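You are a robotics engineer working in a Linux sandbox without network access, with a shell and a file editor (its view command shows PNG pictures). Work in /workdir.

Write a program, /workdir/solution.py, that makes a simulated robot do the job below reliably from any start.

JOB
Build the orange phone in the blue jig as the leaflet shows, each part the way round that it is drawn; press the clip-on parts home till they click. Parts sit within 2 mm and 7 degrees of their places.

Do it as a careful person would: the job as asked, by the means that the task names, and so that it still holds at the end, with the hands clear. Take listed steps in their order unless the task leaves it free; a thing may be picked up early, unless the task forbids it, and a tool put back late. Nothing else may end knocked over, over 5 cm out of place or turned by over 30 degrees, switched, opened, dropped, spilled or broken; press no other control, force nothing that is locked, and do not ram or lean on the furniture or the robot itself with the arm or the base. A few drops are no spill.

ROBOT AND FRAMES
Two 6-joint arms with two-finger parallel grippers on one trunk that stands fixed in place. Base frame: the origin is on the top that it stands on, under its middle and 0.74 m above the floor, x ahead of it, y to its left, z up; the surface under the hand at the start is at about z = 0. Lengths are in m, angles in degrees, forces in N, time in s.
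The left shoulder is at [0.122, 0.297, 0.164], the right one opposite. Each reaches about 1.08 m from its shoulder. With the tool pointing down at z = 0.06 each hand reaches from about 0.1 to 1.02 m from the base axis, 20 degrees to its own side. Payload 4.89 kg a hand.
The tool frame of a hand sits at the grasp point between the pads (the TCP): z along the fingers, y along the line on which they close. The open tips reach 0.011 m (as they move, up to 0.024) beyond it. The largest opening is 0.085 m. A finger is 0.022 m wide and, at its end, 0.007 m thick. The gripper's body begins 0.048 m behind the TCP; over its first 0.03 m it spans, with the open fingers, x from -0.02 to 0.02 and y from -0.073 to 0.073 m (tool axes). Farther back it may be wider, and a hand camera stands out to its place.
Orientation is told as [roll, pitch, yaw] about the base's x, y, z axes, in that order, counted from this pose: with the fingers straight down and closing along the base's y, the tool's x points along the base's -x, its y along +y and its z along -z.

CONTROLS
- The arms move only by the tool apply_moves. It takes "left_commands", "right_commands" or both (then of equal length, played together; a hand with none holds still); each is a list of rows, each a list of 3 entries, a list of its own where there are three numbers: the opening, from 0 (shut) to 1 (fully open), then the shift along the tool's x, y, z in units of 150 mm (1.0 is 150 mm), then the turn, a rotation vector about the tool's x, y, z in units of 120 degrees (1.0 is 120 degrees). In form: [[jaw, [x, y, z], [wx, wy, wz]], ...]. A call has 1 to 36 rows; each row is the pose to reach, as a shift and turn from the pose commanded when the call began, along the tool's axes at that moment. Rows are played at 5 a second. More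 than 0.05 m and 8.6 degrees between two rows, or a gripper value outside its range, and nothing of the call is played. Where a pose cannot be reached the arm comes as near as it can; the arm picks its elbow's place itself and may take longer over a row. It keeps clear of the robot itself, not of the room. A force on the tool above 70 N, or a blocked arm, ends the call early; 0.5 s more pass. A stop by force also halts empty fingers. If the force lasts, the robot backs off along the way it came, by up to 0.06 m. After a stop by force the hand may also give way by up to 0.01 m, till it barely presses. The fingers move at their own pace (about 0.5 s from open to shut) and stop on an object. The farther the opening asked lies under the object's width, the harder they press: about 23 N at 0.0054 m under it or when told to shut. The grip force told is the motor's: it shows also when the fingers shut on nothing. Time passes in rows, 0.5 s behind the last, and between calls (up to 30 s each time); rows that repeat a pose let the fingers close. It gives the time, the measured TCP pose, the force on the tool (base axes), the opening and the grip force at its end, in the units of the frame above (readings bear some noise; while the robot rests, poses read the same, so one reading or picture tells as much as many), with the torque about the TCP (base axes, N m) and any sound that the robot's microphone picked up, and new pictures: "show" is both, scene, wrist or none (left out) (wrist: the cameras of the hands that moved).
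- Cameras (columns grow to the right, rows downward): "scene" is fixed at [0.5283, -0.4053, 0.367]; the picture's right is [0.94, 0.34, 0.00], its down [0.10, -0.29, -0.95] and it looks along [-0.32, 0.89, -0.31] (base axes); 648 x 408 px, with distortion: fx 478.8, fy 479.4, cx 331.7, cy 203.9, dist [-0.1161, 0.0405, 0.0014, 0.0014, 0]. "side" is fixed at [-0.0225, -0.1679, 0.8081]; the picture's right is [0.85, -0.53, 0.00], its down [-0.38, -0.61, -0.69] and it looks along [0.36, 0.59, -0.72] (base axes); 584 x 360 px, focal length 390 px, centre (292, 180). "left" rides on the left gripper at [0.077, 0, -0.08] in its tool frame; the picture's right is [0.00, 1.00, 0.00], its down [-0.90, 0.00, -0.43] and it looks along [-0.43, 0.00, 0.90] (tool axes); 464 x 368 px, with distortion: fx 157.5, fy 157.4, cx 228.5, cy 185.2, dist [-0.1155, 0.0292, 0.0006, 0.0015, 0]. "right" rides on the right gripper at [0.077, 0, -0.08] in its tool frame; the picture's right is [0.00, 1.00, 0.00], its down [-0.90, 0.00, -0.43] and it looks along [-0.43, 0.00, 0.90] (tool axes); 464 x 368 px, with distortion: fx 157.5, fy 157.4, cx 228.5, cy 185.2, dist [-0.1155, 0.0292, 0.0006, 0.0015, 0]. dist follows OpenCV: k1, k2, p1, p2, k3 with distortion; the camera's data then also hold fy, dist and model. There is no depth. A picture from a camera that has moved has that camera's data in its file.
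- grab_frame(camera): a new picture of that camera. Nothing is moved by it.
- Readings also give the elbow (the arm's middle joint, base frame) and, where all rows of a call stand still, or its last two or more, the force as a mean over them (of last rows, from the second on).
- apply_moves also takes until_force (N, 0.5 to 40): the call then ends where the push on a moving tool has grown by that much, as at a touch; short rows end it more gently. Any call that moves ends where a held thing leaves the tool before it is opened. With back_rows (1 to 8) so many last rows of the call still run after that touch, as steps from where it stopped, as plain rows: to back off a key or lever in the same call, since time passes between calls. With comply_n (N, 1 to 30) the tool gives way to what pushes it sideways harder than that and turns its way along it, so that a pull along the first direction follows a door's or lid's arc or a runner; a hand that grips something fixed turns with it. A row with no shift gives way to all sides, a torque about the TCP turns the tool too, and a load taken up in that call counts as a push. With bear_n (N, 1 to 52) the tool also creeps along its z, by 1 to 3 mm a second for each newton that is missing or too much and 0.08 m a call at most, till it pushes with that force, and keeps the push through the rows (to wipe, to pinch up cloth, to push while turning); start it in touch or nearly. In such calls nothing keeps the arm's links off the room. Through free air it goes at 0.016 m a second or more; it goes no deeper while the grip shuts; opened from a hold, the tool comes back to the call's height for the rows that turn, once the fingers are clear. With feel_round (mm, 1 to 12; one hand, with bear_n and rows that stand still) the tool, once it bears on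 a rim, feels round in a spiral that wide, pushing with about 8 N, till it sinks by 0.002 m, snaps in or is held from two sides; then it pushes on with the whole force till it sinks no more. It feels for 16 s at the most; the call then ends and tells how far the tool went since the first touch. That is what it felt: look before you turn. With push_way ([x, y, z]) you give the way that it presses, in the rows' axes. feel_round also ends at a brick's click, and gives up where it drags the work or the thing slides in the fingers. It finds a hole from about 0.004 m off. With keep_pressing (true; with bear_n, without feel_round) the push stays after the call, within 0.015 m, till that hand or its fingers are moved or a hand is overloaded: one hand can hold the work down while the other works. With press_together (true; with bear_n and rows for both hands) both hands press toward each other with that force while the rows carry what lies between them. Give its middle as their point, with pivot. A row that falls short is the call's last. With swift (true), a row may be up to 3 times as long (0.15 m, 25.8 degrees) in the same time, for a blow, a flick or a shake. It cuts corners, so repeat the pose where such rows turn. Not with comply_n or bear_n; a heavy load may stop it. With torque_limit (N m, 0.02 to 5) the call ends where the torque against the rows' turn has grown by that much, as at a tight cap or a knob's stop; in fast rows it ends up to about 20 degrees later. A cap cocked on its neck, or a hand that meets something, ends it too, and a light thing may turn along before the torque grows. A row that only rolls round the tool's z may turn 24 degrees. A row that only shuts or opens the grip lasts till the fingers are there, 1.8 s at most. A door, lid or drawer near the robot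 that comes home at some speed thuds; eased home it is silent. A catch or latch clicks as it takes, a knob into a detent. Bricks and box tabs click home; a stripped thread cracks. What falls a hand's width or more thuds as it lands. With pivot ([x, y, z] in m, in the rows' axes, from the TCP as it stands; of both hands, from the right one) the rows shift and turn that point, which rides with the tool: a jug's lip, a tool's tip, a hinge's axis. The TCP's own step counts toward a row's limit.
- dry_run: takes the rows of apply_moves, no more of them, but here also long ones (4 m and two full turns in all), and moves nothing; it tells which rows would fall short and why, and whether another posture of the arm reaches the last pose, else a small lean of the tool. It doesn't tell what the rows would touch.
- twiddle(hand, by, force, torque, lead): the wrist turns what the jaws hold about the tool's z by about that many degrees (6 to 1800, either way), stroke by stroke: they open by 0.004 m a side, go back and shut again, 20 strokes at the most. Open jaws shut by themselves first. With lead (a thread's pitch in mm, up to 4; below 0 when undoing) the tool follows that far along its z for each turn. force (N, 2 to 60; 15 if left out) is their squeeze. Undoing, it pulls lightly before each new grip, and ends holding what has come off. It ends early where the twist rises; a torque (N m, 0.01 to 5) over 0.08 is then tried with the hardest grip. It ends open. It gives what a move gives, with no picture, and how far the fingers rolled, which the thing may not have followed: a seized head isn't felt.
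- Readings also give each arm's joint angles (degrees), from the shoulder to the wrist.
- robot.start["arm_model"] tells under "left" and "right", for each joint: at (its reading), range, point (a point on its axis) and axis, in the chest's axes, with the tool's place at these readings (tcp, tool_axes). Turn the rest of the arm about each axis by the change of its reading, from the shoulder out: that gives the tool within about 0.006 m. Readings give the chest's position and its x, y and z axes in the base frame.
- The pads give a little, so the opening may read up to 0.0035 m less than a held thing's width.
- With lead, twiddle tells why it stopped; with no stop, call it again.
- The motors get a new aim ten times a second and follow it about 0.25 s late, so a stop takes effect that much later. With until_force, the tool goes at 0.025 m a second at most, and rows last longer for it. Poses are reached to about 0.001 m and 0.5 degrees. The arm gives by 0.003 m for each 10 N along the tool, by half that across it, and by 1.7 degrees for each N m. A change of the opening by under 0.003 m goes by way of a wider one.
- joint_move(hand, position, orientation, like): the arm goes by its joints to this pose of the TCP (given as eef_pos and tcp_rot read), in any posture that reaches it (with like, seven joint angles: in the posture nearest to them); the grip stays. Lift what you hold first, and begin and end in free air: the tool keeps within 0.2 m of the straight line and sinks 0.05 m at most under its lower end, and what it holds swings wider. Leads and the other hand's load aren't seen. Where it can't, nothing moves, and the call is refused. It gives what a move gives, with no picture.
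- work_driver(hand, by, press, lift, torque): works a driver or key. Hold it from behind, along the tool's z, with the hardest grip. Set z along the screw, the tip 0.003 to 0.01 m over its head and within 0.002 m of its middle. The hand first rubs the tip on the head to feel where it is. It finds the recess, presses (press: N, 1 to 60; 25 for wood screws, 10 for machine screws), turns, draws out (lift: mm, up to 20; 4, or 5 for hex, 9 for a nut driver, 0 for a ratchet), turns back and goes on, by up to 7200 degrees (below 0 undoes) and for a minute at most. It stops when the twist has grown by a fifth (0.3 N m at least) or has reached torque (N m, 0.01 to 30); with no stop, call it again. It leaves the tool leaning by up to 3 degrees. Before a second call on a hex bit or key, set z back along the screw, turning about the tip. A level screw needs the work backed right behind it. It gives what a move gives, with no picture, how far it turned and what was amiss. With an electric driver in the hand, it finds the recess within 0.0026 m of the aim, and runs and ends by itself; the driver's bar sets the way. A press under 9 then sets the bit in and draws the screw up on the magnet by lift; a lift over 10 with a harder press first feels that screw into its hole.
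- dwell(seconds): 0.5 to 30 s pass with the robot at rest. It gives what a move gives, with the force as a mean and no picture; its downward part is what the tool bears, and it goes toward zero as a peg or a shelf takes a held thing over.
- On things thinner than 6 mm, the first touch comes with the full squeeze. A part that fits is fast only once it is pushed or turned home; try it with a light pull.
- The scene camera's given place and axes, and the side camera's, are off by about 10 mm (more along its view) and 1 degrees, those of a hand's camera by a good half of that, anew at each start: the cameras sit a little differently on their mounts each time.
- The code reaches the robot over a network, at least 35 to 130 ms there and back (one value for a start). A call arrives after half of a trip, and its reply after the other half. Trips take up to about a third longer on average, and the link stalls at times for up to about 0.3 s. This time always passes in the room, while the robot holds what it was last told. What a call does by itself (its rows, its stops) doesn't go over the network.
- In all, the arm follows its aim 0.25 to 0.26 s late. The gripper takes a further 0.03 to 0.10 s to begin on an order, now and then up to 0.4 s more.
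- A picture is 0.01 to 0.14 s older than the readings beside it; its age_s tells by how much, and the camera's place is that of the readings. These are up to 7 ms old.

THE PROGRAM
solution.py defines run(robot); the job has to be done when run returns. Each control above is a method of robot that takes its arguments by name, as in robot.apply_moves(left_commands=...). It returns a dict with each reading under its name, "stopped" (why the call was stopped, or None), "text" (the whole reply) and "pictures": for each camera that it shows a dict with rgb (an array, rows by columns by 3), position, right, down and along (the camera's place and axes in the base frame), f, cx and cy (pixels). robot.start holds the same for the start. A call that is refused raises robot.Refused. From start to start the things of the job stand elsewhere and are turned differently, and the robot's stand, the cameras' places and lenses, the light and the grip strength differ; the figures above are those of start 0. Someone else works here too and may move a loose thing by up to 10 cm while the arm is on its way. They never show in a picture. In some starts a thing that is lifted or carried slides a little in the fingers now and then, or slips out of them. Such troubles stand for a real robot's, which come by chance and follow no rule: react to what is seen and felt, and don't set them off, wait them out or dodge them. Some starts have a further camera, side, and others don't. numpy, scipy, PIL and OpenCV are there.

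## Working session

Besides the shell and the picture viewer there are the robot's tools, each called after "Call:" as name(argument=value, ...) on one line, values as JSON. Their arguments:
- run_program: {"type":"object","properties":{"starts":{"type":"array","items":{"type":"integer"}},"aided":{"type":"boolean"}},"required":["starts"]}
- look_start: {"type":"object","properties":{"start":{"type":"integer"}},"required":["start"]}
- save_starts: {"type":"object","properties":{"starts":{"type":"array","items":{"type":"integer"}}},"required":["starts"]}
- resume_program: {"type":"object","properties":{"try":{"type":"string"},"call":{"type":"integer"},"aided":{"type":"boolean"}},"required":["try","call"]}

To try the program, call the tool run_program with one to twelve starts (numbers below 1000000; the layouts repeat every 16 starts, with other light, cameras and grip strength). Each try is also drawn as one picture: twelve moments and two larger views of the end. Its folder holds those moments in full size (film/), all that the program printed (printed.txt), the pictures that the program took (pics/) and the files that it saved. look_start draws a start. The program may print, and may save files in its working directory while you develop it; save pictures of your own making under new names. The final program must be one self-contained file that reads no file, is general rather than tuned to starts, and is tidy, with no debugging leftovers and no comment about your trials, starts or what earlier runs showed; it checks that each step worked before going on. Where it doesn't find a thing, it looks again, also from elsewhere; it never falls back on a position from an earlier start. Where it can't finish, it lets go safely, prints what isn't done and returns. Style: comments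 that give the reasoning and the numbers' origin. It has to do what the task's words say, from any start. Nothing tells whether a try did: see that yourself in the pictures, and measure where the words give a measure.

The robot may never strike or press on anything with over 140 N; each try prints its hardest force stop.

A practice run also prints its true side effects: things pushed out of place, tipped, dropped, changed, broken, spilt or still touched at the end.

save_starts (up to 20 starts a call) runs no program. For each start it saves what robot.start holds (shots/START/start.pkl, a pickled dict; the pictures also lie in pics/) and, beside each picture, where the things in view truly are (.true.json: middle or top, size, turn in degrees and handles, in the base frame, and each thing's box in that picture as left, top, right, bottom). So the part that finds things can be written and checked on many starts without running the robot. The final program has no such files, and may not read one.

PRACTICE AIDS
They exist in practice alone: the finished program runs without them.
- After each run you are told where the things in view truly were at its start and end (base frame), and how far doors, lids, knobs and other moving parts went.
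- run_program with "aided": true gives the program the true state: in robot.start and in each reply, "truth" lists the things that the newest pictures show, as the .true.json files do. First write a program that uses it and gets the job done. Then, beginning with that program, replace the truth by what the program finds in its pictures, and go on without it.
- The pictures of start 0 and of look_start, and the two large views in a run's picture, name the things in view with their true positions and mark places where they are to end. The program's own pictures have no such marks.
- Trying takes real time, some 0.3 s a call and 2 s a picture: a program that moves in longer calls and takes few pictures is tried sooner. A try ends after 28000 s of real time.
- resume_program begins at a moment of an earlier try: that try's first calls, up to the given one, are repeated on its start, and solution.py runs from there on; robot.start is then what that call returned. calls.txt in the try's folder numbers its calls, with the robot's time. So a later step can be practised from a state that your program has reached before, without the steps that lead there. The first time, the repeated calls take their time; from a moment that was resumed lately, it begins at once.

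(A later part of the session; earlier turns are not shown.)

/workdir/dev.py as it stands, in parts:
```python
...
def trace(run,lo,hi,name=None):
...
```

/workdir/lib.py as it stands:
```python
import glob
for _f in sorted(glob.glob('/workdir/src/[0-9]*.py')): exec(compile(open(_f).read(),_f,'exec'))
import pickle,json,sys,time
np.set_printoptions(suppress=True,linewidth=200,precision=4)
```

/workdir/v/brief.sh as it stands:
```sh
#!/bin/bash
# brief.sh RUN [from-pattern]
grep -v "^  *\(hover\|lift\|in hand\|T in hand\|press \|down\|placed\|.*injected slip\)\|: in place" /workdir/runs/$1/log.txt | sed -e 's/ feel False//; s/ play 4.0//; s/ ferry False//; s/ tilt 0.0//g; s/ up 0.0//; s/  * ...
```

View /workdir/v/a.png

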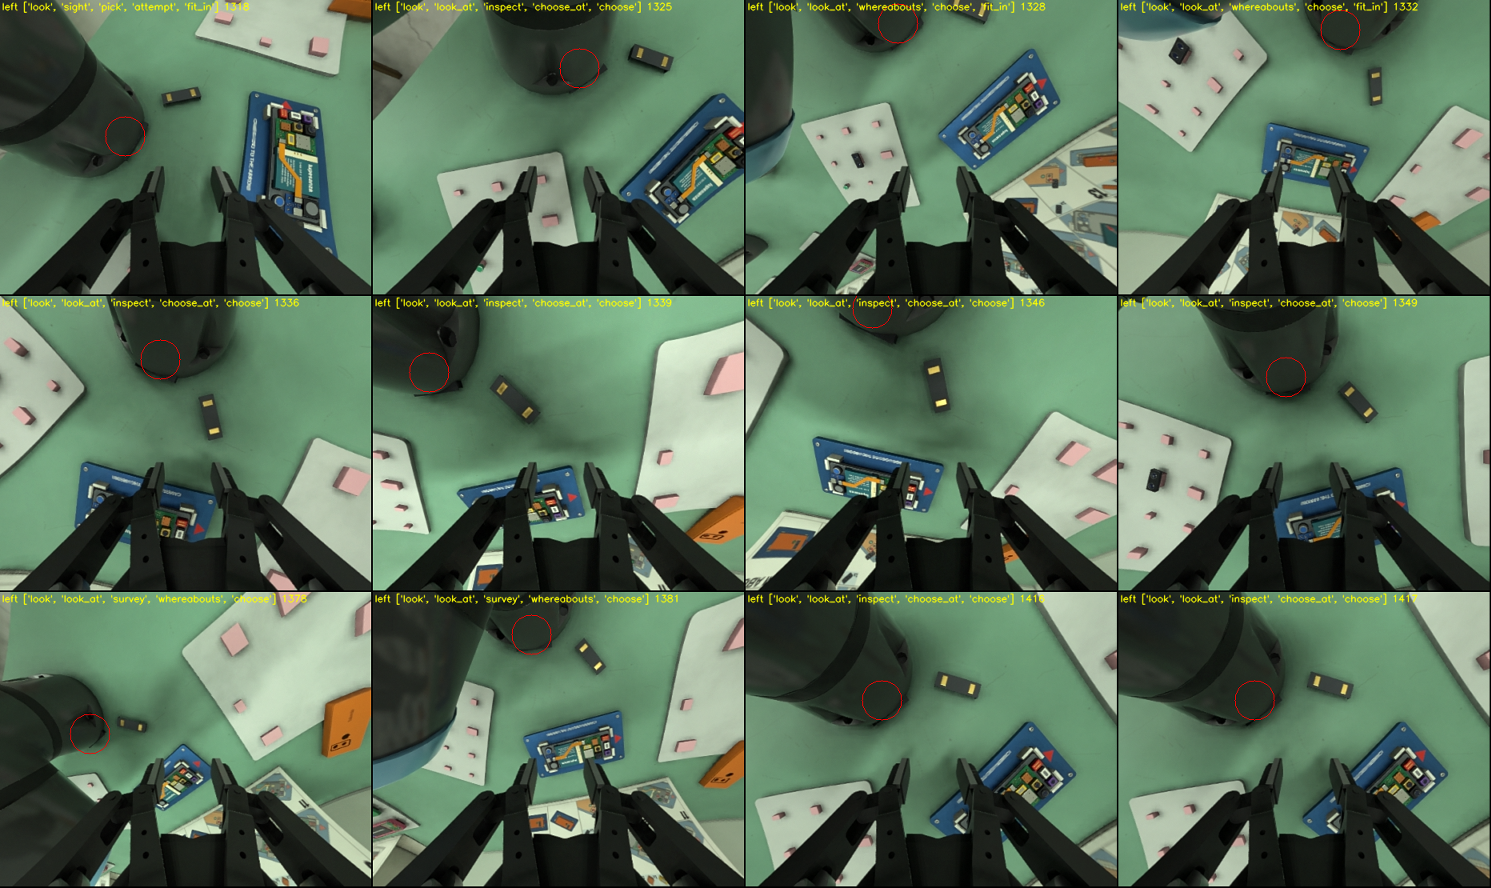

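```bash
cd /workdir && v/brief.sh 049_start119 | tail -42; echo ------; v/brief.sh 049_start120 | tail -22
```

```text
 T lies [300. 229. 3.] yaw 4 tilt 0 z [0, 0.006]  jig [106. -30.] call 479
 right seen [0: [300. 229.1 -0.3] 5 0.66 0.55]
 grip s0 c90 l-12>-12 tips 0.6 up 4.2 short 1.4 cost 5.4 right: w -4
 wide camera: the fingers stand 6.6 mm apart instead of 10.6
 change 0.37 median 0.00 at [303. 237. 23.]
 T lies [300. 228. 3.] yaw 4 tilt 0 z [0, 0.006]  jig [107. -30.] call 497
 left seen [0: [300.2 227.3 -0.6] 4 0.72 0.50]
 T lies [300. 228. 3.] yaw 4 tilt 0 z [0, 0.006]  jig [107. -30.] call 502
 right seen [0: [300.1 229. -0.3] 4 0.69 0.58]
 drag [ 0.87 -0.5 0. ] [ 0.75 -0.51 0.17] [-0.05 -0.33 1.64]
 dragged [ 26.85 -15.51 0.27] [-0.6 -0.8 1. ]
 change 0.39 median 0.01 at [322. 228. 23.]
 T lies [302. 228. 3.] yaw 4 tilt 0 z [0, 0.006]  jig [107. -28.] call 515
 left seen [0: [302.2 226.4 -0.6] 4 0.84 0.77]
 T lies [302. 228. 3.] yaw 4 tilt 0 z [0, 0.006]  jig [107. -28.] call 520
 right seen [0: [302.6 228.2 -0.3] 5 0.84 0.69]
 grip s0 c90 l22>22 tips 0.6 short 1.5 cost 5.7 right: w 0.4
 T placed [84. 11. 27.8] yaw -91 tilt 22
 wide camera: its top feels -3.6 mm off its height
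 change 0.40 median 0.03 at [349. 286. 23.]
 T lies [334. 362. 23.] yaw 179 tilt 165 z [0.019, 0.028]  jig [-27. 4.] call 558
 left seen [2: [352.9 289.7 18.2] -81 0.53 0.51]
 grip s2 c180 l0>48 tips 7 up 2.8 short 0 cost -7.7 ferry True left: w -5.1
 wide camera: the fingers stand 5.5 mm apart instead of 10.6
 change 0.40 median 0.03 at [349. 286. 23.]
 T lies [334. 362. 23.] yaw 179 tilt 165 z [0.019, 0.028]  jig [-27. 4.] call 581
 left seen
 change 0.40 median 0.03 at [328. 259. 23.]
 T lies [334. 362. 23.] yaw 179 tilt 165 z [0.019, 0.028]  jig [-27. 4.] call 585
 left seen
 T lies [334. 362. 23.] yaw 179 tilt 165 z [0.019, 0.028]  jig [-27. 4.] call 594
 left seen [2: [422.2 324.3 -0.6] -53 0.66 0.67]
 that is the small bracket 0.79 0.77
 T lies [334. 362. 23.] yaw 179 tilt 165 z [0.019, 0.028]  jig [-27. 4.] call 599
 left seen
 T lies [334. 362. 23.] yaw 179 tilt 165 z [0.019, 0.028]  jig [-27. 4.] call 603
 left seen
 T lies [334. 362. 23.] yaw 179 tilt 165 z [0.019, 0.028]  jig [-27. 4.] call 634
 left seen
 the wide camera is not to be found
== wide camera: call 684 t 1158 cpu 133
Not done: wide camera, main camera, square shield, card reader, copper shield, battery, link strip, large bracket, small bracket, fingerprint reader, back cover, camera c
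------
 right seen [0: [ 79.1 106.5 -0.4] -80 0.80 0.84]
 grip s0 c90 l0>0 tips 0.6 short 0 cost -4 right: w 0.1
== large bracket: call 814 t 1343 cpu 84
 right seen [0: [237.7 -95.8 -0.4] 13 0.80 0.83]
 grip s0 c90 l0>0 tips 2.8 short 0 cost -4.4 right: w 0.5
== small bracket: call 855 t 1416 cpu 88
 T lies [ 342. -403. 15.] yaw -107 tilt 0 z [0.013, 0.017]  jig [338. 12.] call 861
 right seen [0: [ 340.7 -402.8 12.4] 0 0.60 0.71]
 grip s0 c90 l0>0 tips 0.6 short 1.7 cost -2.7 right: w 0.4
 INJECT fingerprint reader at [332. -95. 67.] call 889
 the fingers stand 6.3 mm apart instead of 11.7
 change 0.37 median 0.00 at [336. -85. 23.]
 T lies [336. -86. 27.] yaw 82 tilt 180 z [0.025, 0.029]  jig [21. 7.] call 899
 right seen
 change 0.09 median 0.00 at [ 311. -108. 23.]
 T lies [336. -86. 27.] yaw 82 tilt 180 z [0.025, 0.029]  jig [21. 7.] call 903
 right seen
 T lies [336. -86. 27.] yaw 82 tilt 180 z [0.025, 0.029]  jig [21. 7.] call 912
 right seen
 the fingerprint reader is not to be found
== fingerprint reader: call 998 t 1667 cpu 117
Not done: fingerprint reader, back cover, camera cover
```

```bash
cd /workdir && v/brief.sh 049_start126 | tail -36; echo ------; v/brief.sh 049_start129 | tail -28
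```

```text
 link strip: no hand can take it from where it lies
 T lies [331. 425. 13.] yaw -59 tilt 25 z [-0.004, 0.03]  jig [-90. 1.] call 727
 left seen [0: [330.3 425. 10.5] 120 tilt 21.6 0.51 0.62]
 link strip: no hand can take it from where it lies
 T lies [331. 425. 13.] yaw -59 tilt 25 z [-0.004, 0.03]  jig [-90. 1.] call 733
 left seen [0: [330.4 425.1 10.8] 121 tilt 24 0.51 0.63]
 link strip: no hand can take it from where it lies
 T lies [331. 425. 13.] yaw -59 tilt 25 z [-0.004, 0.03]  jig [-90. 1.] call 739
 left seen [0: [330.3 425.1 10.3] 120 tilt 21.2 0.52 0.63]
 link strip: no hand can take it from where it lies
 T lies [331. 425. 13.] yaw -59 tilt 25 z [-0.004, 0.03]  jig [-90. 1.] call 745
 left seen [0: [330.2 425.1 10.9] 121 tilt 24 0.51 0.63]
 link strip: no hand can take it from where it lies
 T lies [331. 425. 13.] yaw -59 tilt 25 z [-0.004, 0.03]  jig [-90. 1.] call 751
 left seen [0: [330.2 425.1 10.1] 120 tilt 20.8 0.52 0.63]
 link strip: no hand can take it from where it lies
 T lies [331. 425. 13.] yaw -59 tilt 25 z [-0.004, 0.03]  jig [-90. 1.] call 757
 left seen [0: [330.2 425.1 10.1] 121 tilt 23.3 0.51 0.62]
 link strip: no hand can take it from where it lies
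 T lies [331. 425. 13.] yaw -59 tilt 25 z [-0.004, 0.03]  jig [-90. 1.] call 763
 left seen [0: [330.2 425.1 11. ] 120 tilt 22.1 0.51 0.62]
 link strip: no hand can take it from where it lies
 T lies [331. 425. 13.] yaw -59 tilt 25 z [-0.004, 0.03]  jig [-90. 1.] call 769
 left seen [0: [330.2 425.2 10.4] 121 tilt 23.3 0.51 0.63]
 link strip: no hand can take it from where it lies
 T lies [331. 425. 13.] yaw -59 tilt 25 z [-0.004, 0.03]  jig [-90. 1.] call 775
 left seen [0: [330.2 425.2 10.4] 120 tilt 21.7 0.52 0.62]
 link strip: no hand can take it from where it lies
 T lies [331. 425. 13.] yaw -59 tilt 25 z [-0.004, 0.03]  jig [-90. 1.] call 781
 left seen [0: [330.2 425.1 10.9] 121 tilt 24.1 0.52 0.63]
 link strip: no hand can take it from where it lies
 T lies [331. 425. 13.] yaw -59 tilt 25 z [-0.004, 0.03]  jig [-90. 1.] call 787
 left seen [0: [330.2 425. 11.1] 120 tilt 21.6 0.52 0.63]
 link strip: no hand can take it from where it lies
== link strip: call 787 t 1209 cpu 122
Not done: link strip, large bracket, small bracket, fingerprint reader, back cover, camera cover
------
 T placed [ 0. 0.5 -0.2] yaw -180 tilt 0
== card reader: call 546 t 835 cpu 63
 T lies [ 414. -138. 15.] yaw -75 tilt 0 z [0.013, 0.017]  jig [223. 85.] call 553
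 left seen [0: [ 414.7 -138. 12.1] 106 0.44 0.65]
 grip s0 c0 l0>0 tips 0.6 short 2.3 cost -1.9 left: w 0.3
 T placed [ 0. 1. -0.2] yaw 0 tilt 0
== copper shield: call 581 t 887 cpu 64
 T lies [361. 444. 16.] yaw -85 tilt 0 z [0.013, 0.018]  jig [-359. 31.] call 589
 left seen [0: [361.3 444.2 12.1] -85 0.84 0.85]
 grip s0 c270 l0>0 tips 0.6 short 0 cost -4.2 left: w -0.1
 T placed [ 0. 0. -1.3] yaw 0 tilt 0
== battery: call 615 t 946 cpu 66
 T lies [460. 261. 13.] yaw -86 tilt 0 z [0.012, 0.014]  jig [-177. 130.] call 621
 left seen [0: [460.5 262. 11.1] 94 0.57 0.67]
 grip s0 c23.5 l0>0 tips -1.6 short 3.3 cost -2 left: w -0.1
 INJECT link strip at [338. 92. 53.] call 639
 the fingers stand 71.2 mm apart instead of 75.8
 change 0.15 median 0.01 at [381. 112. 23.]
 T lies [363. 117. 22.] yaw -2 tilt 123 z [0.006, 0.038]  jig [-32. 33.] call 650
 left seen
 change 0.08 median 0.01 at [335. 129. 23.]
 T lies [363. 117. 22.] yaw -2 tilt 123 z [0.006, 0.038]  jig [-32. 33.] call 654
 left seen
 T lies [363. 117. 22.] yaw -2 tilt 123 z [0.006, 0.038]  jig [-32. 33.] call 663
 left seen
 the link strip is not to be found
== link strip: call 739 t 1146 cpu 86
Not done: link strip, large bracket, small bracket, fingerprint reader, back cover, camera cover
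```

```bash
cd /workdir && grep -c INJECT runs/049_*/log.txt; grep -h INJECT runs/049_*/log.txt | awk '{print $2,$3}' | sort | uniq -c; v/brief.sh 049_start119 | tail -62 | head -24; cat x_drop.py; cat devwrap.py
```

```text
runs/049_start118/log.txt:2
runs/049_start119/log.txt:1
runs/049_start120/log.txt:3
runs/049_start121/log.txt:0
runs/049_start122/log.txt:1
runs/049_start123/log.txt:3
runs/049_start124/log.txt:3
runs/049_start125/log.txt:1
runs/049_start126/log.txt:1
runs/049_start127/log.txt:2
runs/049_start128/log.txt:1
runs/049_start129/log.txt:1
      1 back cover
      3 battery at
      1 copper shield
      1 fingerprint reader
      1 headphone jack
      6 link strip
      1 main board
      2 main camera
      1 vibration motor
      2 wide camera
 T lies [309. 190. 16.] yaw -74 tilt 0 z [0.013, 0.019]  jig [145. -21.] call 412
 left seen [0: [308.8 188.4 12.2] 17 0.80 0.69]
 grip s0 c90 l0>0 tips 0.6 short 1.2 cost -3.3 left: w 0.5
 INJECT wide camera at [317. 265. 62.] call 426
 the fingers stand 6.5 mm apart instead of 10.6
 change 0.37 median 0.00 at [303. 237. 23.]
 T lies [300. 229. 3.] yaw 4 tilt 0 z [0, 0.006]  jig [106. -30.] call 436
 left seen
 change 0.08 median 0.00 at [311. 228. 23.]
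 T lies [300. 229. 3.] yaw 4 tilt 0 z [0, 0.006]  jig [106. -30.] call 446
 right seen [1: [251.9 329.5 -0.3] 72 0.37 0.54] [2: [257.6 368.4 -0.3] -10 0.69 0.72]
 that is the large bracket 0.88 0.86
 that is the copper shield 0.65 0.65
 T lies [300. 229. 3.] yaw 4 tilt 0 z [0, 0.006]  jig [106. -30.] call 451
 left seen [0: [299.7 227.1 -0.6] 5 0.68 0.49]
 grip s0 c270 l0>0 tips 0.6 up 5.3 short 1.2 cost 4.2 left: w -5.6
 wide camera: the fingers stand 5 mm apart instead of 10.6
 change 0.37 median 0.00 at [303. 237. 23.]
 T lies [300. 229. 3.] yaw 4 tilt 0 z [0, 0.006]  jig [106. -30.] call 474
 left seen [0: [299.8 227.4 -0.6] 5 0.71 0.50]
 T lies [300. 229. 3.] yaw 4 tilt 0 z [0, 0.006]  jig [106. -30.] call 479
 right seen [0: [300. 229.1 -0.3] 5 0.66 0.55]
 grip s0 c90 l-12>-12 tips 0.6 up 4.2 short 1.4 cost 5.4 right: w -4
 wide camera: the fingers stand 6.6 mm apart instead of 10.6
DROP.update(rate=0.08, span=(0, 1.0), lean=0.4)
_fit_in3 = Fitter.fit_in
def _rated(self):
    DROP['rate'] = {'link strip': 0.5, 'battery': 0.2, 'copper shield': 0.2}.get(self.part.name, 0.07)
    return _fit_in3(self)
Fitter.fit_in = _rated

import pickle, time, sys, builtins, traceback
np.set_printoptions(suppress=True, linewidth=200, precision=2)
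TAG, CALLS, RESUME = ['survey'], [0], None
_LOGF = open('log.txt', 'a')
def print(*a, **k):
    builtins.print(*a, file=_LOGF, flush=True)
def say(*a):
    builtins.print(*a); print(*a)
_take_in = Hand.take_in
def _logged(self, picture):
    f = sys._getframe(1); names = []
    while f and len(names) < 5: names.append(f.f_code.co_name); f = f.f_back
    pic = dict(picture); pic['rgb'] = cv2.imencode('.png', np.asarray(picture['rgb'], np.uint8))[1]
    entry = dict(tag=TAG[0], by=names, side=self.side, opening=self.opening, pic=pic, mount=(self.mount.error.p, self.mount.error.R), time=self.rig.reply['time_s'])
    with open('views.pkl', 'ab') as fh: pickle.dump(entry, fh)
    return _take_in(self, picture)
Hand.take_in = _logged
class Counting:
    def __init__(self, robot): self._r = robot; self.start = robot.start; self.Refused = robot.Refused
    def __getattr__(self, name):
        def call(**kw):
            CALLS[0] += 1
            r = getattr(self._r, name)(**kw)
            with open('replies.pkl', 'ab') as fh: pickle.dump((CALLS[0], TAG[0], kw, {k: v for k, v in r.items() if k not in ('pictures', 'text')}), fh)
            odd = [l for l in r['text'].splitlines() if not l.startswith(('time_s', 'left_', 'right_', 'chest', 'head pan', 'stops so far', 'hardest press', 'heard: snap')) and 'joints allow' not in l and 'as much as was asked' not in l]
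            if odd: print('   >>', CALLS[0], ' / '.join(odd)[:300])
            return r
        return call
_rig_init = Rig.__init__
Rig.__init__ = lambda self, robot: _rig_init(self, Counting(robot))
def checkpoint(name, finder, built):
    rig = finder.rig
    st = dict(calls=CALLS[0], built=[p.name for p in built], room=rig.room.solids, jig=(finder.jig.p, finder.jig.R),
              leads={p.name: l for p, l in finder.leads.items()}, walls=(finder.side_wall, finder.back_wall, finder.leaflet.p, finder.leaflet.R),
              hands={s: dict(mount=(h.mount.error.p, h.mount.error.R), bench=h.bench, phone=(h.phone.p, h.phone.R), bias=h.bias, jaw=h.jaw, aim=(h.aim.p, h.aim.R)) for s, h in rig.hands.items() if h.phone})
    try: allst = pickle.load(open('ck.pkl', 'rb'))
    except FileNotFoundError: allst = {}
    allst[name] = st; pickle.dump(allst, open('ck.pkl', 'wb')); print(f'== {name}: call {CALLS[0]} t {rig.reply["time_s"]:.0f} cpu {time.process_time():.0f}')
def restore(robot, run, name):
    st = pickle.load(open(f'/workdir/runs/{run}/ck.pkl', 'rb'))[name]; CALLS[0] = st['calls']
    rig = Rig(robot); finder = Finder.__new__(Finder); finder.rig = rig; finder.jig = Frame(*st['jig']); rig.room.solids = st['room']
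    finder.side_wall, finder.back_wall = st['walls'][:2]; finder.leaflet = Frame(*st['walls'][2:]); finder.overview = []; finder.known = {}
    for s, d in st['hands'].items():
        h = rig.hands[s]; h.mount.error = Frame(*d['mount']); h.mount.known = True; h.bench = d['bench']; h.phone = Frame(*d['phone']); h.bias = d['bias']; h.jaw = d['jaw']; h.aim = Frame(*d['aim'])
    with open(f'/workdir/runs/{run}/views.pkl', 'rb') as fh:
        for _ in range(16):
            e = pickle.load(fh); pic = dict(e['pic']); pic['rgb'] = cv2.imdecode(pic['rgb'], 1)
            finder.overview.append(View(pic, rig.hands[e['side']].mount, e['side'], e['opening']))
    finder.built = [p for p in PARTS if p.name in st['built']]; rig.clicks = [1] * sum(p.clips for p in finder.built); finder.relief = Relief(finder.built); finder.upset = finder.astray = False; finder.record = None; rig.highest = max([rig.highest] + [JIG_PAD * MM + p.place.p[2] + p.shape.height for p in finder.built])
    finder.wanted = [p for p in PARTS if p not in finder.built]; finder.leads = {p: st['leads'][p.name] for p in finder.wanted}
    return finder
def true_thing(rig, name):
    tr = rig.reply.get('truth') or []; tr = tr.get('things', tr) if isinstance(tr, dict) else tr
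    t = [t for t in tr if t['name'].endswith(name.replace('camera cover', 'bezel'))]
    return t[0] if t else None
_hold, _seat, _fit_in, _recognise, _set_down = Fitter.check_hold, Fitter.check_seat, Fitter.fit_in, Finder.recognise, Fitter.set_down
def _hold2(self, plan):
    hand, held = plan.hand, self.held
    try: return _hold(self, plan)
    finally:
        t = true_thing(self.rig, self.part.name)
        if t: print('      T in hand', ((hand.tool @ held).inverse()(t['centre']) * 1e3).round(1), f"yaw {wrap(t['yaw'] - (hand.tool @ held).yaw, self.part.symmetry or 1):.0f} tilt {t.get('tilt')}")
def _seat2(self, hand, *more):
    try: return _seat(self, hand, *more)
    finally:
        t = true_thing(self.rig, self.part.name); f = true_thing(self.rig, 'phone frame')
        if t and f:
            F = Frame(f['centre'], turn_z(f['yaw']))
            print('      T placed', ((F.inverse()(t['centre']) - self.part.place.p) * 1e3).round(1), f"yaw {wrap(t['yaw'] - f['yaw']):.0f} tilt {t.get('tilt')}")
def _recognise2(self, hand, views, part, point):
    t = true_thing(self.rig, part.name)
    if t: print('      T lies', (np.array(t['centre']) * 1e3).round(1), f"yaw {t['yaw']} tilt {t.get('tilt')} z {t.get('foot_top_z')} asked {(point[:2] * 1e3).round()} jig {(self.jig.inverse()(t['centre'])[:2] * 1e3).round()} call {CALLS[0]}")
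    with open('looks.pkl', 'ab') as fh: pickle.dump(dict(name=part.name, time=self.rig.reply['time_s'], point=point, true=t, upset=self.upset, astray=self.astray, built=len(self.built), side=hand.side, bench=hand.bench, phone=(hand.phone.p, hand.phone.R), call=CALLS[0], all=self.rig.reply.get('truth')), fh)
    return _recognise(self, hand, views, part, point)
DROP, RNG, OUT = dict(rate=0.0, only=None, span=(0, 1.15), lean=0.6, last=None), [None], []
def _set_down2(self, plan, goal, hover, seating=False):
    rng, hand = RNG[0], plan.hand
    if seating and not hasattr(self, 'dropped') and (not DROP['only'] or self.part.name in DROP['only']) and rng.random() < DROP['rate']:
        tool = goal @ self.held.inverse(); tips = [[s * FINGER_HALF_WIDTH, 0, fingertip(hand.opening)] for s in BOTH]
        up = lambda t: t.shifted(max(0, self.rig.highest + HEADROOM - t([*tips, *np.array(hand.load)[:, :3]])[:, 2].min()) * UP)
        over = up(tool.shifted((hover + 0.012) * UP)); hand.go(up(hand.tool), [tool, over]); path = hand.path_to(over)
        if path:
            self.dropped = True
            k = int(np.clip(rng.uniform(*DROP['span']) * len(path), 1, len(path)))
            hand.follow(path[:k]) if k > 1 else None
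            way = unit(np.r_[path[-1].p[:2] - path[0].p[:2], 0] + 1e-9) if k < len(path) else unit(np.r_[rng.normal(size=2), 0]) * 0.5
            if not self.part.long and rng.random() < DROP['lean']:
                leaned = hand.aim @ Frame(R=turn_by([0, -np.sign(plan.lean + 1e-3 * rng.normal()) * rng.uniform(15, 35), 0])); leaned = up(leaned)
                p = hand.path_to(leaned)
                if p: hand.follow(p)
            start, shut = hand.aim, hand.jaw; steps = [start.shifted(way * d) for d in (0.005, 0.015, 0.028, 0.03)]
            if min(hand.room_for(steps)) < 0.003: steps = [start] * 4
            hand.rows(steps, jaws=[shut, shut, min(shut + 0.012, 0.085), min(shut + 0.012, 0.085)]); hand.set_jaw(shut)
            print(f'  INJECT {self.part.name} at {(hand.tool.p * 1e3).round()} call {CALLS[0]}')
            raise Trouble('injected slip')
    return _set_down(self, plan, goal, hover, seating)
def _fit_in2(self):
    if not self.finder.built and not RESUME: checkpoint('jig', self.finder, [])
    TAG[0] = self.part.name
    ok = _fit_in(self)
    checkpoint(self.part.name, self.finder, self.finder.built + [self.part] * bool(ok))
    if hasattr(self, 'dropped') or not ok: OUT.append(f"{self.part.name} {len(self.planner.tried)}{'' if ok else ' FAILED'}")
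    if self.part.name == DROP['last']: raise Trouble('enough')
    return ok
Fitter.check_hold, Fitter.check_seat, Fitter.fit_in, Finder.recognise, Fitter.set_down = _hold2, _seat2, _fit_in2, _recognise2, _set_down2
_run = run
def run(robot):
    RNG[0] = np.random.default_rng(int(robot.start['pictures']['left']['rgb'].sum()) if robot.start.get('pictures', {}).get('left') else 1)
    try:
        if RESUME:
            finder = restore(robot, *RESUME[:2])
            if RESUME[2:]:
                finder.upset = finder.astray = True; finder.record = None; finder.newcomers = lambda part: iter(())
                finder.leads[finder.wanted[0]] = [(np.array([*RESUME[2], SEARCH_LEVEL]), 0.0)]
                for h in finder.rig.hands.values(): h.aim = h.tool; h.jaw = min(h.opening, FULL_OPENING)
            while finder.wanted and (hand := Fitter(finder).fit_in()): finder.tick_off(hand)
            withdraw(finder.rig); print('Not done:', [p.name for p in finder.wanted])
        else: _run(robot)
    except Exception: say(traceback.format_exc()[-900:])
    lines = open('log.txt').read().splitlines(); names = tuple('  ' + p.name + ':' for p in PARTS)
    odd = [l[:150] for l in lines if (l.startswith(names + ('stopping',)) and not DROP['rate']) or 'leant' in l or 'to be found' in l]
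    builtins.print('\n'.join(odd[:8] + ['; '.join(OUT)] + lines[-1:]))
```

```bash
cd /workdir && cat src/35_parts.py src/38_search.py
```

```text
# ----------------------------------------------------------------------------------------------
# The jig and the parts. All sizes are in mm, measured in close pictures of the hand cameras.
# ----------------------------------------------------------------------------------------------
CORNERS = [(i, j) for i in BOTH for j in BOTH]


def rim(outline, bottom, top, colour="black", closed=True):
    """The thin walls round a pocket. They lean outward, so they funnel a part in."""
    walls = []
    for a, b in zip(outline[:None if closed else -1], np.roll(outline, -1, 0)):
        out = unit(np.array([b[1] - a[1], a[0] - b[0]]))
        foot = np.array([a, b, b + 0.7 * out, a + 0.7 * out])
        walls += solid(foot + 0.45 * out, bottom, top, colour, foot)
    return walls


def block(length, width, height, colour, *details):
    return Shape(height, solid(box(0, 0, length, width), 0, height, colour), *details)


def bracket(length, *details):
    """A thin plate on two legs."""
    legs = [solid(box(0, s * 27.5, length - 2, 1), 0, 8, "leg") for s in BOTH]
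    return Shape(8.8, *legs, solid(box(0, 0, length, 56.7), 8, 8.8, "black"), *details)


JIG_PAD = 15.8
JIG = Shape(
    7.9, solid(box(0, 0, 198, 111, 6), 0, 7.9, "blue"), mark(np.array([[-82, 10], [-96.3, 0], [-82, -10]]), 7.9, "red"),
    solid(box(0, 0, 133, 49), 7.9, JIG_PAD, "black"), mark(box(0, -46, 108, 8), 7.9, "text"),
    *[solid(disc(91 * i, 47 * j, 6.3), 7.9, 9, "steel") + solid(box(60.5 * i, 33.5 * j, 18, 4), 7.9, 20.7, "white")
      + solid(box(71.5 * i, 22.2 * j, 4, 18), 7.9, 20.7, "white") for i, j in CORNERS])

PLATE, POSTS, BOARD = 3.3, 5.0, 6.2         # heights of the frame's floor, its posts and the boards' faces
FRAME = Shape(
    PLATE, solid(box(0, 0, 138, 62, 5), 0, 1.6, "glass"), solid(box(0, 0, 133.7, 57.8, 4), 1.6, PLATE, "plate"),
    mark(np.array([[-32.5, -2], [-39.7, -7], [-32.5, -12]]), PLATE, "red"),
    *[rim(outline, PLATE, 5.3) for outline in (box(-57.5, -17, 13.6, 9.6), box(-58.5, 0, 9.6, 13.6),
                                               box(-58.5, 17, 10.6, 10.6), box(54, 16.5, 17.6, 17.6), disc(54, -19.5, 11.6))],
    *[rim(([17, 0] + [i, j] * np.array([[24.3, 17.3], [24.3, 26.3], [15.3, 26.3]]))[::i * j], PLATE, 5.3, closed=False)
      for i, j in CORNERS],
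    *[solid(disc(x, y, 4.6), PLATE, POSTS, "post") for x, y in ((-45, 21), (-29.5, 0), (-14, -21), (48, 3), (60, 3))],
    *[solid(disc(x, y, 4.6), PLATE, POSTS, "gold") + solid(disc(x, y, 0.8), POSTS, 7.5, "gold", disc(x, y, 2))
      for x, y in ((-45, -21), (-14, 21), (48, -8), (60, -8))])

MAIN_BOARD = block(
    38.6, 52.8, 1.2, "board", *[mark(disc(15.3 * s, 20.7 * s, 2.7), 1.2, "hole") for s in BOTH],
    rim(box(-10.5, 16.5, 14.4, 14.4), 1.2, 3), rim(box(-10.5, 0, 11.4, 11.4), 1.2, 3),
    rim(box(8.5, -9.5, 14.2, 8.2), 1.2, 3, "steel"), solid(box(14.5, -21, 4, 8), 1.2, 2.5, "white"),
    *[mark(outline, 1.2, "gold") for outline in (box(-10.5, 16.5, 9, 3), box(-10.5, 0, 6, 3), box(8, 6.5, 18, 18),
                                                 box(-7.5, -16, 10, 12), *[box(x, -9.5, 1.2, 5) for x in (4.5, 8.5, 12.5)])],
    solid(box(8, 6.5, 16, 16), 1.2, 3, "black"), solid(box(-7.5, -16, 8, 10), 1.2, 3, "black"))

PORT_BOARD = block(
    19.8, 17.6, 1.2, "navy", *[mark(disc(6 * s, -5, 2.8), 1.2, "hole") for s in BOTH],
    solid(box(-5.5, 3.1, 4, 8), 1.2, 2.5, "white"), solid(box(6.3, 3.1, 7.1, 8.6), 1.2, 4.3, "steel"))

LINK_STRIP = Shape(
    1.7, solid(np.array([[-10, -14.1], [10, 7.1], [10, 14.1], [-10, -7.1]]), 1, 1.7, "orange"),
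    *[solid(box(20 * s, 10.6 * s, 20.3, 7), 1, 1.7, "orange") + solid(box(31.75 * s, 10.6 * s, 6, 9), 0, 2.2, "black")
      + mark(box(31.75 * s, 10.6 * s, 5, 7.4), 2.2, "steel") for s in BOTH], sag=1)

BACK_COVER = Shape(
    13.5, solid(box(0, 0, 138, 62, 5), 0, 13.5, "orange"), rim(box(-40, 8.25, 15.3, 33.4), 13.5, 14.9, "rust"),
    *[mark(disc(x, y, diameter), 13.5, "hole") for x, y, diameter in ((-40, 16.5, 9.8), (-40, 0, 8.6), (-20.5, 0, 13.8))],
    mark(box(24, 0, 44, 12), 13.5, "text"))


class Part:
    """A part and its place in the phone.

    place: x, y and the foot's height in the frame's axes. symmetry: the turn (degrees) after which it
    looks the same, 0 if round. sides: length, width and top of the faces that the pads can hold.
    presses: the spots (x, y, height) on which it is pressed home. clips: whether it clicks in.
    handles: where a thin part can be held when it lies flat (x, y, the tips' height, width, way of closing).
    skew: the way of closing (degrees) for a part that is held by two opposite corners instead of its sides.
    """

    def __init__(self, name, shape, place, symmetry, sides, presses=None, clips=False, handles=(), skew=0):
        self.name, self.shape, self.symmetry, self.clips, self.handles = name, shape, symmetry, clips, handles
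        self.place, self.skew = Frame(np.array(place) * MM), skew
        self.sides = np.array(sides) * MM
        self.thin = sides[2] < 3                # the fingertips have to reach below its foot
        self.long = bool(shape.reach > 0.02)
        self.presses = np.array(presses) * MM if presses else np.array([[0, 0, shape.height]])

    @cached_property
    def tumbled(self):
        """The part as it may lie after a fall: face down, or on a side that is not too narrow to stand on."""
        ways = []
        for turn in ([180, 0, 0], [90, 0, 0], [0, 90, 0])[:1 if self.thin else 2 if self.symmetry < 180 else 3]:
            shape = self.shape.tumbled(turn_by(turn))
            sides = np.ptp(shape.points, axis=0) / MM
            if shape.reach < 0.036 and sides[2] < 5 * sides[:2].min():      # longer things do not turn over
                ways.append(Part(self.name, shape, (0, 0, 0), self.symmetry if turn[0] == 180 else 360, sides))
        return ways


def shield(length, width, colour, hole_x, hole_y):
    return block(length, width, 3.9, colour, *[mark(disc(hole_x * i, hole_y * j, 1.15), 3.9, "vent") for i, j in CORNERS])


# In the leaflet's order. Within a step, each part comes while the fingers still have room beside it.
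PARTS = [
    Part("phone frame", FRAME, (0, 0, 0), 360, (138, 62, 1.6), [(10, 0, PLATE)],
         handles=[(x, 0, 1.2, 57.8, 90) for x in (0, -20, 20, -39, 39)]),
    Part("headphone jack", block(12.6, 8.6, 5, "red", *[mark(box(0, 2 * s, 9, 1.1), 5, "gold") for s in BOTH]),
         (-57.5, -17, PLATE), 180, (12.6, 8.6, 5)),
    Part("earpiece", block(8.6, 12.6, 5, "white", mark(box(0, 0, 4, 9, 1.7), 5, "grey")),
         (-58.5, 0, PLATE), 180, (8.6, 12.6, 5)),
    Part("selfie camera", block(9.6, 9.6, 4.7, "purple", solid(disc(0, 0, 6.5), 4.7, 4.9, "black")),
         (-58.5, 17, PLATE), 90, (9.6, 9.6, 4.7)),
    Part("vibration motor", Shape(4, solid(disc(0, 0, 10.6), 0, 4, "steel"), mark(disc(0, 0, 8.4), 4, "azure")),
         (54, -19.5, PLATE + 0.5), 0, (10.6, 10.6, 4)),
    Part("loudspeaker", block(16.6, 16.6, 5, "black", mark(disc(0, 0, 13), 5, "grey")),
         (54, 16.5, PLATE), 90, (16.6, 16.6, 5)),
    Part("main board", MAIN_BOARD, (-29.5, 0, POSTS), 360, (38.6, 52.8, 1.1), [(4, 0, 3)],
         handles=[(-10.5, 27, 1.2, 16.7, 0)]),
    Part("port board", PORT_BOARD, (54, -3, POSTS), 360, (19.8, 99, 1.2), [(5, 3, 4.3)], handles=[(6.3, 3.1, 1.2, 8.6, 90)]),
    Part("wide camera", block(10.6, 10.6, 4.3, "brass", solid(disc(0, 0, 7.7), 4.3, 5.8, "black")),
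         (-40, 0, BOARD), 90, (10.6, 10.6, 4.2), clips=True),
    Part("main camera", block(13.6, 13.6, 4.2, "black", solid(disc(0, 0, 9.4), 4.2, 5.7, "ring"),
                              mark(disc(0, 0, 5.5), 5.7, "lens")),
         (-40, 16.5, BOARD), 90, (13.6, 13.6, 4.2), clips=True),
    Part("square shield", shield(17.7, 17.7, "steel", 4.5, 4.5), (-21.5, 6.5, BOARD), 90, (17.7, 17.7, 3.9), clips=True),
    Part("card reader", block(13.8, 7.9, 3.8, "yellow", mark(box(0, 0, 9, 4.9), 3.8, "steel")),
         (-21, -9.5, BOARD), 180, (13.8, 7.9, 3.8), clips=True),
    Part("copper shield", shield(9.8, 11.8, "copper", 2.5, 3), (-37, -16, BOARD), 180, (9.8, 11.8, 3.9), clips=True),
    Part("battery", block(47.4, 51.6, 5.3, "teal", mark(box(-19.6, 0, 7.1, 50.6), 5.3, "cream"),
                          mark(box(4, -1, 33.5, 41), 5.3, "text")),
         (17, 0, PLATE), 360, (47.4, 51.6, 5.3)),
    # The strip's ends do not face each other, so a squeeze on them would twist it out of the fingers.
    Part("link strip", LINK_STRIP, (16.75, -10.5, 7.6), 180, (75.8, 99, 2), [(31.75 * s, 10.6 * s, 2.2) for s in BOTH],
         clips=True, handles=[(0, 0, 0, 75.8, 23.5), *[(31.75 * s, 10.6 * s, 0, 9, 90) for s in BOTH]], skew=23.5),
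    Part("large bracket", bracket(38.7, mark(disc(-10.5, 16.5, 11.8), 8.8, "hole"), mark(disc(-10.5, 0, 10), 8.8, "hole"),
                                  mark(box(8, 21, 12, 3), 8.8, "gold"), mark(box(8, -19, 12, 8), 8.8, "gold"),
                                  rim(disc(8.9, 0, 12.5), 8.8, 10.3, "ring")),
         (-29.5, 0, PLATE), 360, (38.7, 56.7, 8.8), [(4, 0, 10.3)], clips=True),
    Part("small bracket", bracket(18.8, *[mark(box(0, 18 * s, 12, 6), 8.8, "gold") for s in BOTH]),
         (54, 0, PLATE), 180, (18.8, 56.7, 8.8), clips=True),
    Part("fingerprint reader", Shape(3.9, solid(disc(0, 0, 11.7), 0, 3.9, "green"), mark(disc(0, 0, 11.7), 3.9, "steel"),
                                     mark(disc(0, 0, 9.4), 3.91, "green")),
         (-20.6, 0, PLATE + 8.8), 0, (11.7, 11.7, 3.9)),
    Part("back cover", BACK_COVER, (0, 0, 2.5), 360, (138, 62, 13.5), [(0, 0, 13.5)], clips=True),
    Part("camera cover", Shape(3.9, solid(box(0, 0, 14.7, 32.6, 2), 0, 3.9, "slate"),
                               *[mark(disc(0, 8.2 * s, 8.6), 3.9, "ring") for s in BOTH],
                               *[mark(disc(0, 8.2 * s, 5.5), 3.91, "lens") for s in BOTH]),
         (-40, 8.25, 16), 180, (14.7, 32.6, 3.9), clips=True),
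]


def assembly(parts):
    """The shape of these parts in their places."""
    solids = [(part.place(top), part.place(foot), colour) for part in parts for top, foot, colour in part.shape.solids]
    return Shape(POSTS, solids)


# ----------------------------------------------------------------------------------------------
# Searching pictures for a shape
# ----------------------------------------------------------------------------------------------
SEARCH_LEVEL = 0.012        # about the middle between the tops of parts on the bench and on pedestals
TRAY = np.array([133, 144, 127], np.float32)
GRAIN = 10                  # the variance that the pictures' grain leaves in a cell


def templates(shape, paints, symmetry, step, pixel):
    """For each yaw: the shape's colours from straight above, the ground's share, and a window round it."""
    half = int(shape.reach / step) + 4
    shares = shape.draw(np.array([0, 0, 1.0]), np.zeros(2), (2 * half + 1,) * 2, step)
    # From one yaw to the next the far corner moves by about two cells.
    yaws = np.linspace(0, symmetry, max(1, round(np.radians(symmetry) * shape.reach / step / 2)), endpoint=False)
    for paint in paints:
        layers = blur(np.dstack([shares @ paint @ COLOUR_AXES, 1 - shares[..., 0], shape.lettered(shares)]), 0.8)
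        layers[..., 1:3] = blur(layers[..., 1:3], 0.7 * pixel / step)     # the cameras smear hue more than brightness
        for yaw in yaws:
            turned = cv2.warpAffine(layers, cv2.getRotationMatrix2D((half, half), yaw, 1), layers.shape[:2])
            cover, text = turned[..., 3], turned[..., 4]
            shade = 1 - 0.4 * blur(cover, 0.004 / step)     # a soft shadow lies round each thing
            window = np.minimum(1, 3 * blur(cover, 1.5)) - 0.9 * text
            yield yaw, turned[..., :3].transpose(2, 0, 1), (1 - cover) * shade, window


def strangeness(ground):
    """Squared distance of colours (first axis) from those of bench, tray or both, in light or shade."""
    usual = np.array([BENCH, TRAY]) @ COLOUR_AXES
    amounts = np.tensordot(np.linalg.pinv(usual.T), ground, 1)
    light = amounts.sum(0)
    tray = np.clip(amounts[1] / np.maximum(light, 0.1), -0.2, 1.1)
    return ((ground - np.clip(light, 0.55, 1.5) * np.tensordot(usual.T, [1 - tray, tray], 1)) ** 2).sum(0)


def search(view, shape, symmetry, count, near=None, within=0.0, any_ground=False):
    """The places in a view that look most like the shape: (score, point, yaw) each.

    The score is the share of the contrast in the window that the shape explains, given the best ground
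    colour and brightness. The points lie at SEARCH_LEVEL, or as high as the point to stay near.
    """
    centre = Frame([*view.camera.p[:2], SEARCH_LEVEL] if near is None else near)
    height = view.camera.p[2] - centre.p[2]
    step = max(0.9 * height / view.focal[0], np.ptp(shape.points[:, :2], axis=0).min() / (10 if near is None else 16))
    # Unless it is to stay near a point, the search goes out to 45 degrees from the vertical.
    size = cv2.getOptimalDFTSize(2 * int(((height if near is None else within) + shape.reach) / step) + 9)
    fine = 1 if step < 1.5 * height / view.focal[0] else 3
    image, valid = view.plan(centre, (fine * size,) * 2, step / fine)
    image = blur(cv2.resize(image, (size, size), interpolation=cv2.INTER_AREA), 0.5) @ COLOUR_AXES
    valid = cv2.resize(valid.astype(np.float32), (size, size), interpolation=cv2.INTER_AREA)
    image, power, valid = [rfft2(layers) for layers in (image.transpose(2, 0, 1), (image ** 2).sum(-1), valid)]

    def summed(spectrum):
        """For each place of the template's corner, the sum over the template."""
        return irfft2(spectrum, (size, size))[..., :size - len(window) + 1, :size - len(window) + 1]

    best = best_yaw = 0
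    paints = shape.paints[:1] if near is None else shape.paints
    for yaw, paint, ground, window in templates(shape, paints, symmetry, step, height / view.focal[0]):
        area, bare = window.sum(), np.sum(ground ** 2 * window)
        overlap = np.tensordot(paint, ground * window, 2)[:, None, None] / bare
        paint = paint - ground * overlap
        kernels = rfft2(np.array([*paint * window, ground * window / bare, window]), (size, size)).conj()
        along, round_it = summed((image * kernels[:3]).sum(0)), summed(image * kernels[3])
        norm, total = np.sum(paint ** 2 * window), summed(power * kernels[4])
        gain = np.clip(along / norm, *BRIGHTNESS)
        miss = total - bare * (round_it ** 2).sum(0) - 2 * gain * along + gain ** 2 * norm
        miss += 0 if any_ground else bare * strangeness(round_it - gain * overlap)
        contrast = total - (summed(image * kernels[4]) ** 2).sum(0) / area
        score = 1 - (miss + GRAIN * area) / (contrast + GRAIN * area)
        score[summed(valid * kernels[4]) < 0.9 * area] = 0
        best, best_yaw = np.maximum(best, score), np.where(score > best, yaw, best_yaw)
    found = []
    for _ in range(count):
        cell = np.unravel_index(best.argmax(), best.shape)
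        if best[cell] > 0:
            found.append((best[cell], centre([*(np.array(cell) - (len(best) - 1) / 2) * step, 0]), best_yaw[cell]))
        cv2.circle(best, (int(cell[1]), int(cell[0])), len(window) // 2, 0, -1)
    return found
```

```bash
cd /workdir && grep -n "" runs/049_start119/log.txt | sed -n '/call 520/,/call 581/p' | cut -c1-220; python3 -c "
from dev import *
trace('049_start119',521,560,'wide camera')"
```

```text
168:      T lies [302. 228.   3.] yaw 4.0 tilt 0 z [0.0, 0.006] asked [302. 226.] jig [107. -28.] call 520
169:  right seen [0: [302.6 228.2  -0.3] 5 tilt 0.0 0.84 0.69]
170:  hover [-0.09 -0.11  0.  ] expl 0.84
171:  grip s0 c90 l22>22 feel False play 4.0 tips 0.6 up 0.0 short 1.5 cost 5.7 ferry False right: w 0.4 f 22.9 [ 0.2  -0.35  1.82]
172:  lift [0.21 0.21 0.34]
173:  in hand [-0.93  0.    0.  ] expl 0.13 w 0.4 f 22.4
174:      T in hand [-0.5  0.6  2.7] yaw 0 tilt 1
175:  in hand [-0.12  0.    0.  ] expl 0.24 w 0.4 f 22.4
176:      T in hand [-0.1 -0.7  2.7] yaw 0 tilt 1
177:  down [-0.04 -0.03  0.65] [-0.17  0.09  1.13] []
178:  placed [ 2.75 -0.57] 3.1 expl 0.09; phone [-0.36  0.14] -0.03 []
179:      T placed [84.  11.  27.8] yaw -91 tilt 22
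180:  press 5N: -3.63 []
181:  wide camera: its top feels -3.6 mm off its height
182:  change 0.40 median 0.03 at [349. 286.  23.]
183:      T lies [334. 362.  23.] yaw 179.0 tilt 165 z [0.019, 0.028] asked [349. 286.] jig [-27.   4.] call 558
184:  left seen [2: [352.9 289.7  18.2] -81 tilt 0.0 0.53 0.51]
185:  hover [ 0.05 -2.59  0.  ] expl 0.66
186:  grip s2 c180 l0>48 feel False play 4.0 tips 7.0 up 2.8 short 0.0 cost -7.7 ferry True left: w -5.1 f 0.1 [-0.25 -0.09  0.02]
187:  wide camera: the fingers stand 5.5 mm apart instead of 10.6
188:  change 0.40 median 0.03 at [349. 286.  23.]
189:      T lies [334. 362.  23.] yaw 179.0 tilt 165 z [0.019, 0.028] asked [349. 286.] jig [-27.   4.] call 581
521 r 20 {} t900.7 [302.  229.3  79.8] w0.0 f31.2 [ 0.2 -0.4  0.9] rel [-27.1   0.2  71.9] yaw 89 tilt 0 
522 r 3 {} t901.9 [301.9 229.1  44.9] w0.0 f31.5 [0.  0.6 0.3] rel [-14.5  -0.   39.3] yaw 89 tilt 0 
523 r 1 {'show': 'wrist'} t902.8 [301.9 229.   44.9] w18.8 f0.0 [-0.5 -0.1  0.4] rel [-14.6  -0.   39.3] yaw 89 tilt 0 
524 r 2 {'until_force': 5} t904.1 [301.3 229.6  27.5] w18.8 f0.0 [ 0.4  0.6 -0.6] rel [-7.6 -0.6 23.4] yaw 89 tilt 0 
525 r 1 {} t904.9 [301.3 229.6  27.6] w18.8 f0.1 [-0.3  1.2 -0.4] rel [-7.6 -0.6 23.5] yaw 89 tilt 0 
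526 r 1 {} t905.7 [302.9 229.   27.5] w18.8 f0.0 [-0.6  0.2 -0.1] rel [-8.2  1.  23.1] yaw 89 tilt 0 
527 r 1 {} t906.4 [302.8 229.   27.5] w18.8 f0.2 [ 0.  -0.5  0.2] rel [-8.2  0.9 23.1] yaw 89 tilt 0 
528 r 2 {} t907.8 [302.8 229.4  27.7] w11.0 f22.9 [-0.8 -1.1  2.4] rel [-8.  -0.  23.4] yaw 90 tilt 1 
529 r 5 {} t909.4 [301.7 230.   30.9] w11.0 f22.5 [-0.9 -0.5  0. ] rel [-7.5 -0.  23.8] yaw 90 tilt 1 
530 r 3 {} t910.5 [302.  228.3  49.1] w11.0 f22.9 [ 0.4 -0.8 -0.3] rel [-8.3  0.2 23.7] yaw 90 tilt 1 
531 r 1 {'show': 'wrist'} t911.3 [302.  228.4  49.2] w11.0 f22.4 [ 0.3  0.4 -0.1] rel [-8.2  0.2 23.9] yaw 90 tilt 1 
532 r 1 {} t912.1 [302.1 228.2  63.8] w11.0 f23.0 [-0.9  0.6 -0.3] rel [-8.2  0.3 23.4] yaw 90 tilt 1 
533 r 22 {} t917.1 [323.5 331.7  67.6] w11.0 f22.3 [ 0.5  0.1 -0.4] rel [-8.  -0.7 23.3] yaw 91 tilt 1 
534 r 9 {} t919.4 [329.9 373.4  68.4] w11.0 f22.8 [-0.2 -0.2  0.7] rel [-7.8  0.1 23.2] yaw 90 tilt 1 
535 r 1 {'show': 'wrist'} t920.2 [330.3 373.1  68.2] w11.0 f22.4 [ 0.1  0.3 -0.1] rel [-7.8 -0.4 24. ] yaw 90 tilt 1 
536 r 2 {'until_force': 5} t921.3 [330.5 373.2  56.2] w11.0 f23.3 [ 0.4  0.1 -0.8] rel [-8.2 -0.5 22.8] yaw 90 tilt 1 
537 r 1 {} t922.0 [330.4 373.2  56.2] w11.0 f23.4 [0.1 0.9 0.6] rel [-8.5 -0.4 23.7] yaw 90 tilt 1 
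538 r 1 {} t922.8 [331.3 373.6  56.3] w11.0 f22.6 [-0.2  1.1  0.4] rel [-8.2 -0.1 24. ] yaw 91 tilt 1 
539 r 1 {} t923.6 [330.5 373.1  56. ] w11.0 f22.3 [ 0.1 -0.8  0. ] rel [-8.5 -0.3 23.5] yaw 91 tilt 1 
540 r 15 {'bear_n': 2} t927.1 [330.5 373.2  50.2] w11.0 f22.5 [0.3 0.  3. ] rel [-7.4 -0.4 23.1] yaw 91 tilt 1 
541 r 1 {} t927.9 [330.6 373.   50.1] w14.1 f0.1 [-0.3  0.3 -0.7] rel [-8.5 -0.5 23.6] yaw 90 tilt 0 
542 r 3 {} t929.1 [329.9 373.7  69.1] w14.2 f0.0 [ 0.1 -0.2  1.2] rel [-8.2  0.2 23.8] yaw 90 tilt 0 
543 r 5 {} t930.6 [340.1 298.8  78.1] w14.2 f0.0 [-0.4  0.2 -0.3] rel [-7.8 -0.3 24.1] yaw 89 tilt 22 
544 r 1 {'show': 'wrist'} t931.4 [340.2 298.6  78.1] w14.2 f0.1 [-0.5 -0.3 -0.2] rel [-7.6  0.6 24.1] yaw 89 tilt 22 
545 r 4 {} t933.0 [330.5 371.8  69.1] w10.7 f40.4 [0.  0.  1.4] rel [-7.8 -0.5 24.1] yaw 89 tilt 23 
546 r 2 {'until_force': 5} t934.0 [330.  374.3  56.3] w10.7 f39.5 [0.4 0.7 1.1] rel [-7.3 -0.  24.3] yaw 89 tilt 23 
547 r 13 {'bear_n': 2} t937.2 [330.4 374.9  48.2] w10.7 f39.2 [-1.  -0.2  4.5] rel [-7.9 -0.4 24.2] yaw 89 tilt 23 
548 r 4 {'bear_n': 5} t938.6 [330.5 375.2  48.1] w10.7 f39.5 [-1.  -1.   6.3] rel [-8.2 -0.5 24.1] yaw 89 tilt 23 
549 r 3 {} t939.7 [330.8 375.1  65.5] w10.7 f39.6 [ 0.  -1.   0.6] rel [-8.1  0.2 24.5] yaw 89 tilt 23 
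550 r 1 {} t941.0 [330.9 375.2  65.5] w13.5 f0.0 [ 1.   0.3 -0.9] rel [-13.2   3.   42.5] yaw 89 tilt 165 
551 r 3 {} t942.2 [329.9 374.8  95.7] w13.5 f0.0 [ 0.8 -0.9  0. ] rel [-12.8   3.9  72.7] yaw 89 tilt 165 
552 r 13 {} t945.4 [170.1  34.4 299.3] w13.5 f0.1 [-0.2 -0.2  0.1] rel [ 21.9 365.7 276.3] yaw 29 tilt 165 
553 l 8 {} t947.5 [408.7 336.3 125.6] w0.2 f31.0 [ 0.4  1.3 -0.5] rel [ 74.9  25.3 102.6] yaw -1 tilt 165 
554 l 1 {'show': 'wrist'} t948.3 [408.4 336.6 125.2] w0.2 f30.5 [-0.5  0.7 -0.2] rel [ 74.6  25.2 102.1] yaw -1 tilt 165 
555 l 4 {} t950.8 [426.5 287.   92.3] w0.2 f30.4 [-0.4 -0.3 -0.1] rel [92.5 74.8 69.6] yaw -1 tilt 165 
556 l 1 {'show': 'wrist'} t951.5 [426.4 287.3  92.4] w0.2 f30.0 [ 0.2  0.1 -0.1] rel [92.5 74.6 69.4] yaw -1 tilt 165 
557 l 4 {} t952.9 [426.3 357.   72.6] w0.2 f30.5 [-0.7 -0.6 -0.4] rel [92.3  5.3 49.6] yaw -1 tilt 165 
558 l 1 {'show': 'wrist'} t953.7 [426.3 356.8  72.6] w0.2 f30.4 [-0.3 -0.6  0.7] rel [92.2  5.3 49.8] yaw -1 tilt 165 
559 l 6 {} t956.1 [493.3 333.4  88.3] w0.2 f30.5 [-0.6 -0.5 -0.2] rel [151.9 -54.5  66.5] yaw 29 tilt 165 
560 l 1 {'show': 'wrist'} t956.9 [493.2 333.5  88.5] w0.2 f30.7 [-0.1  0.3  0.2] rel [152.  -54.3  66.4] yaw 29 tilt 165 
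```

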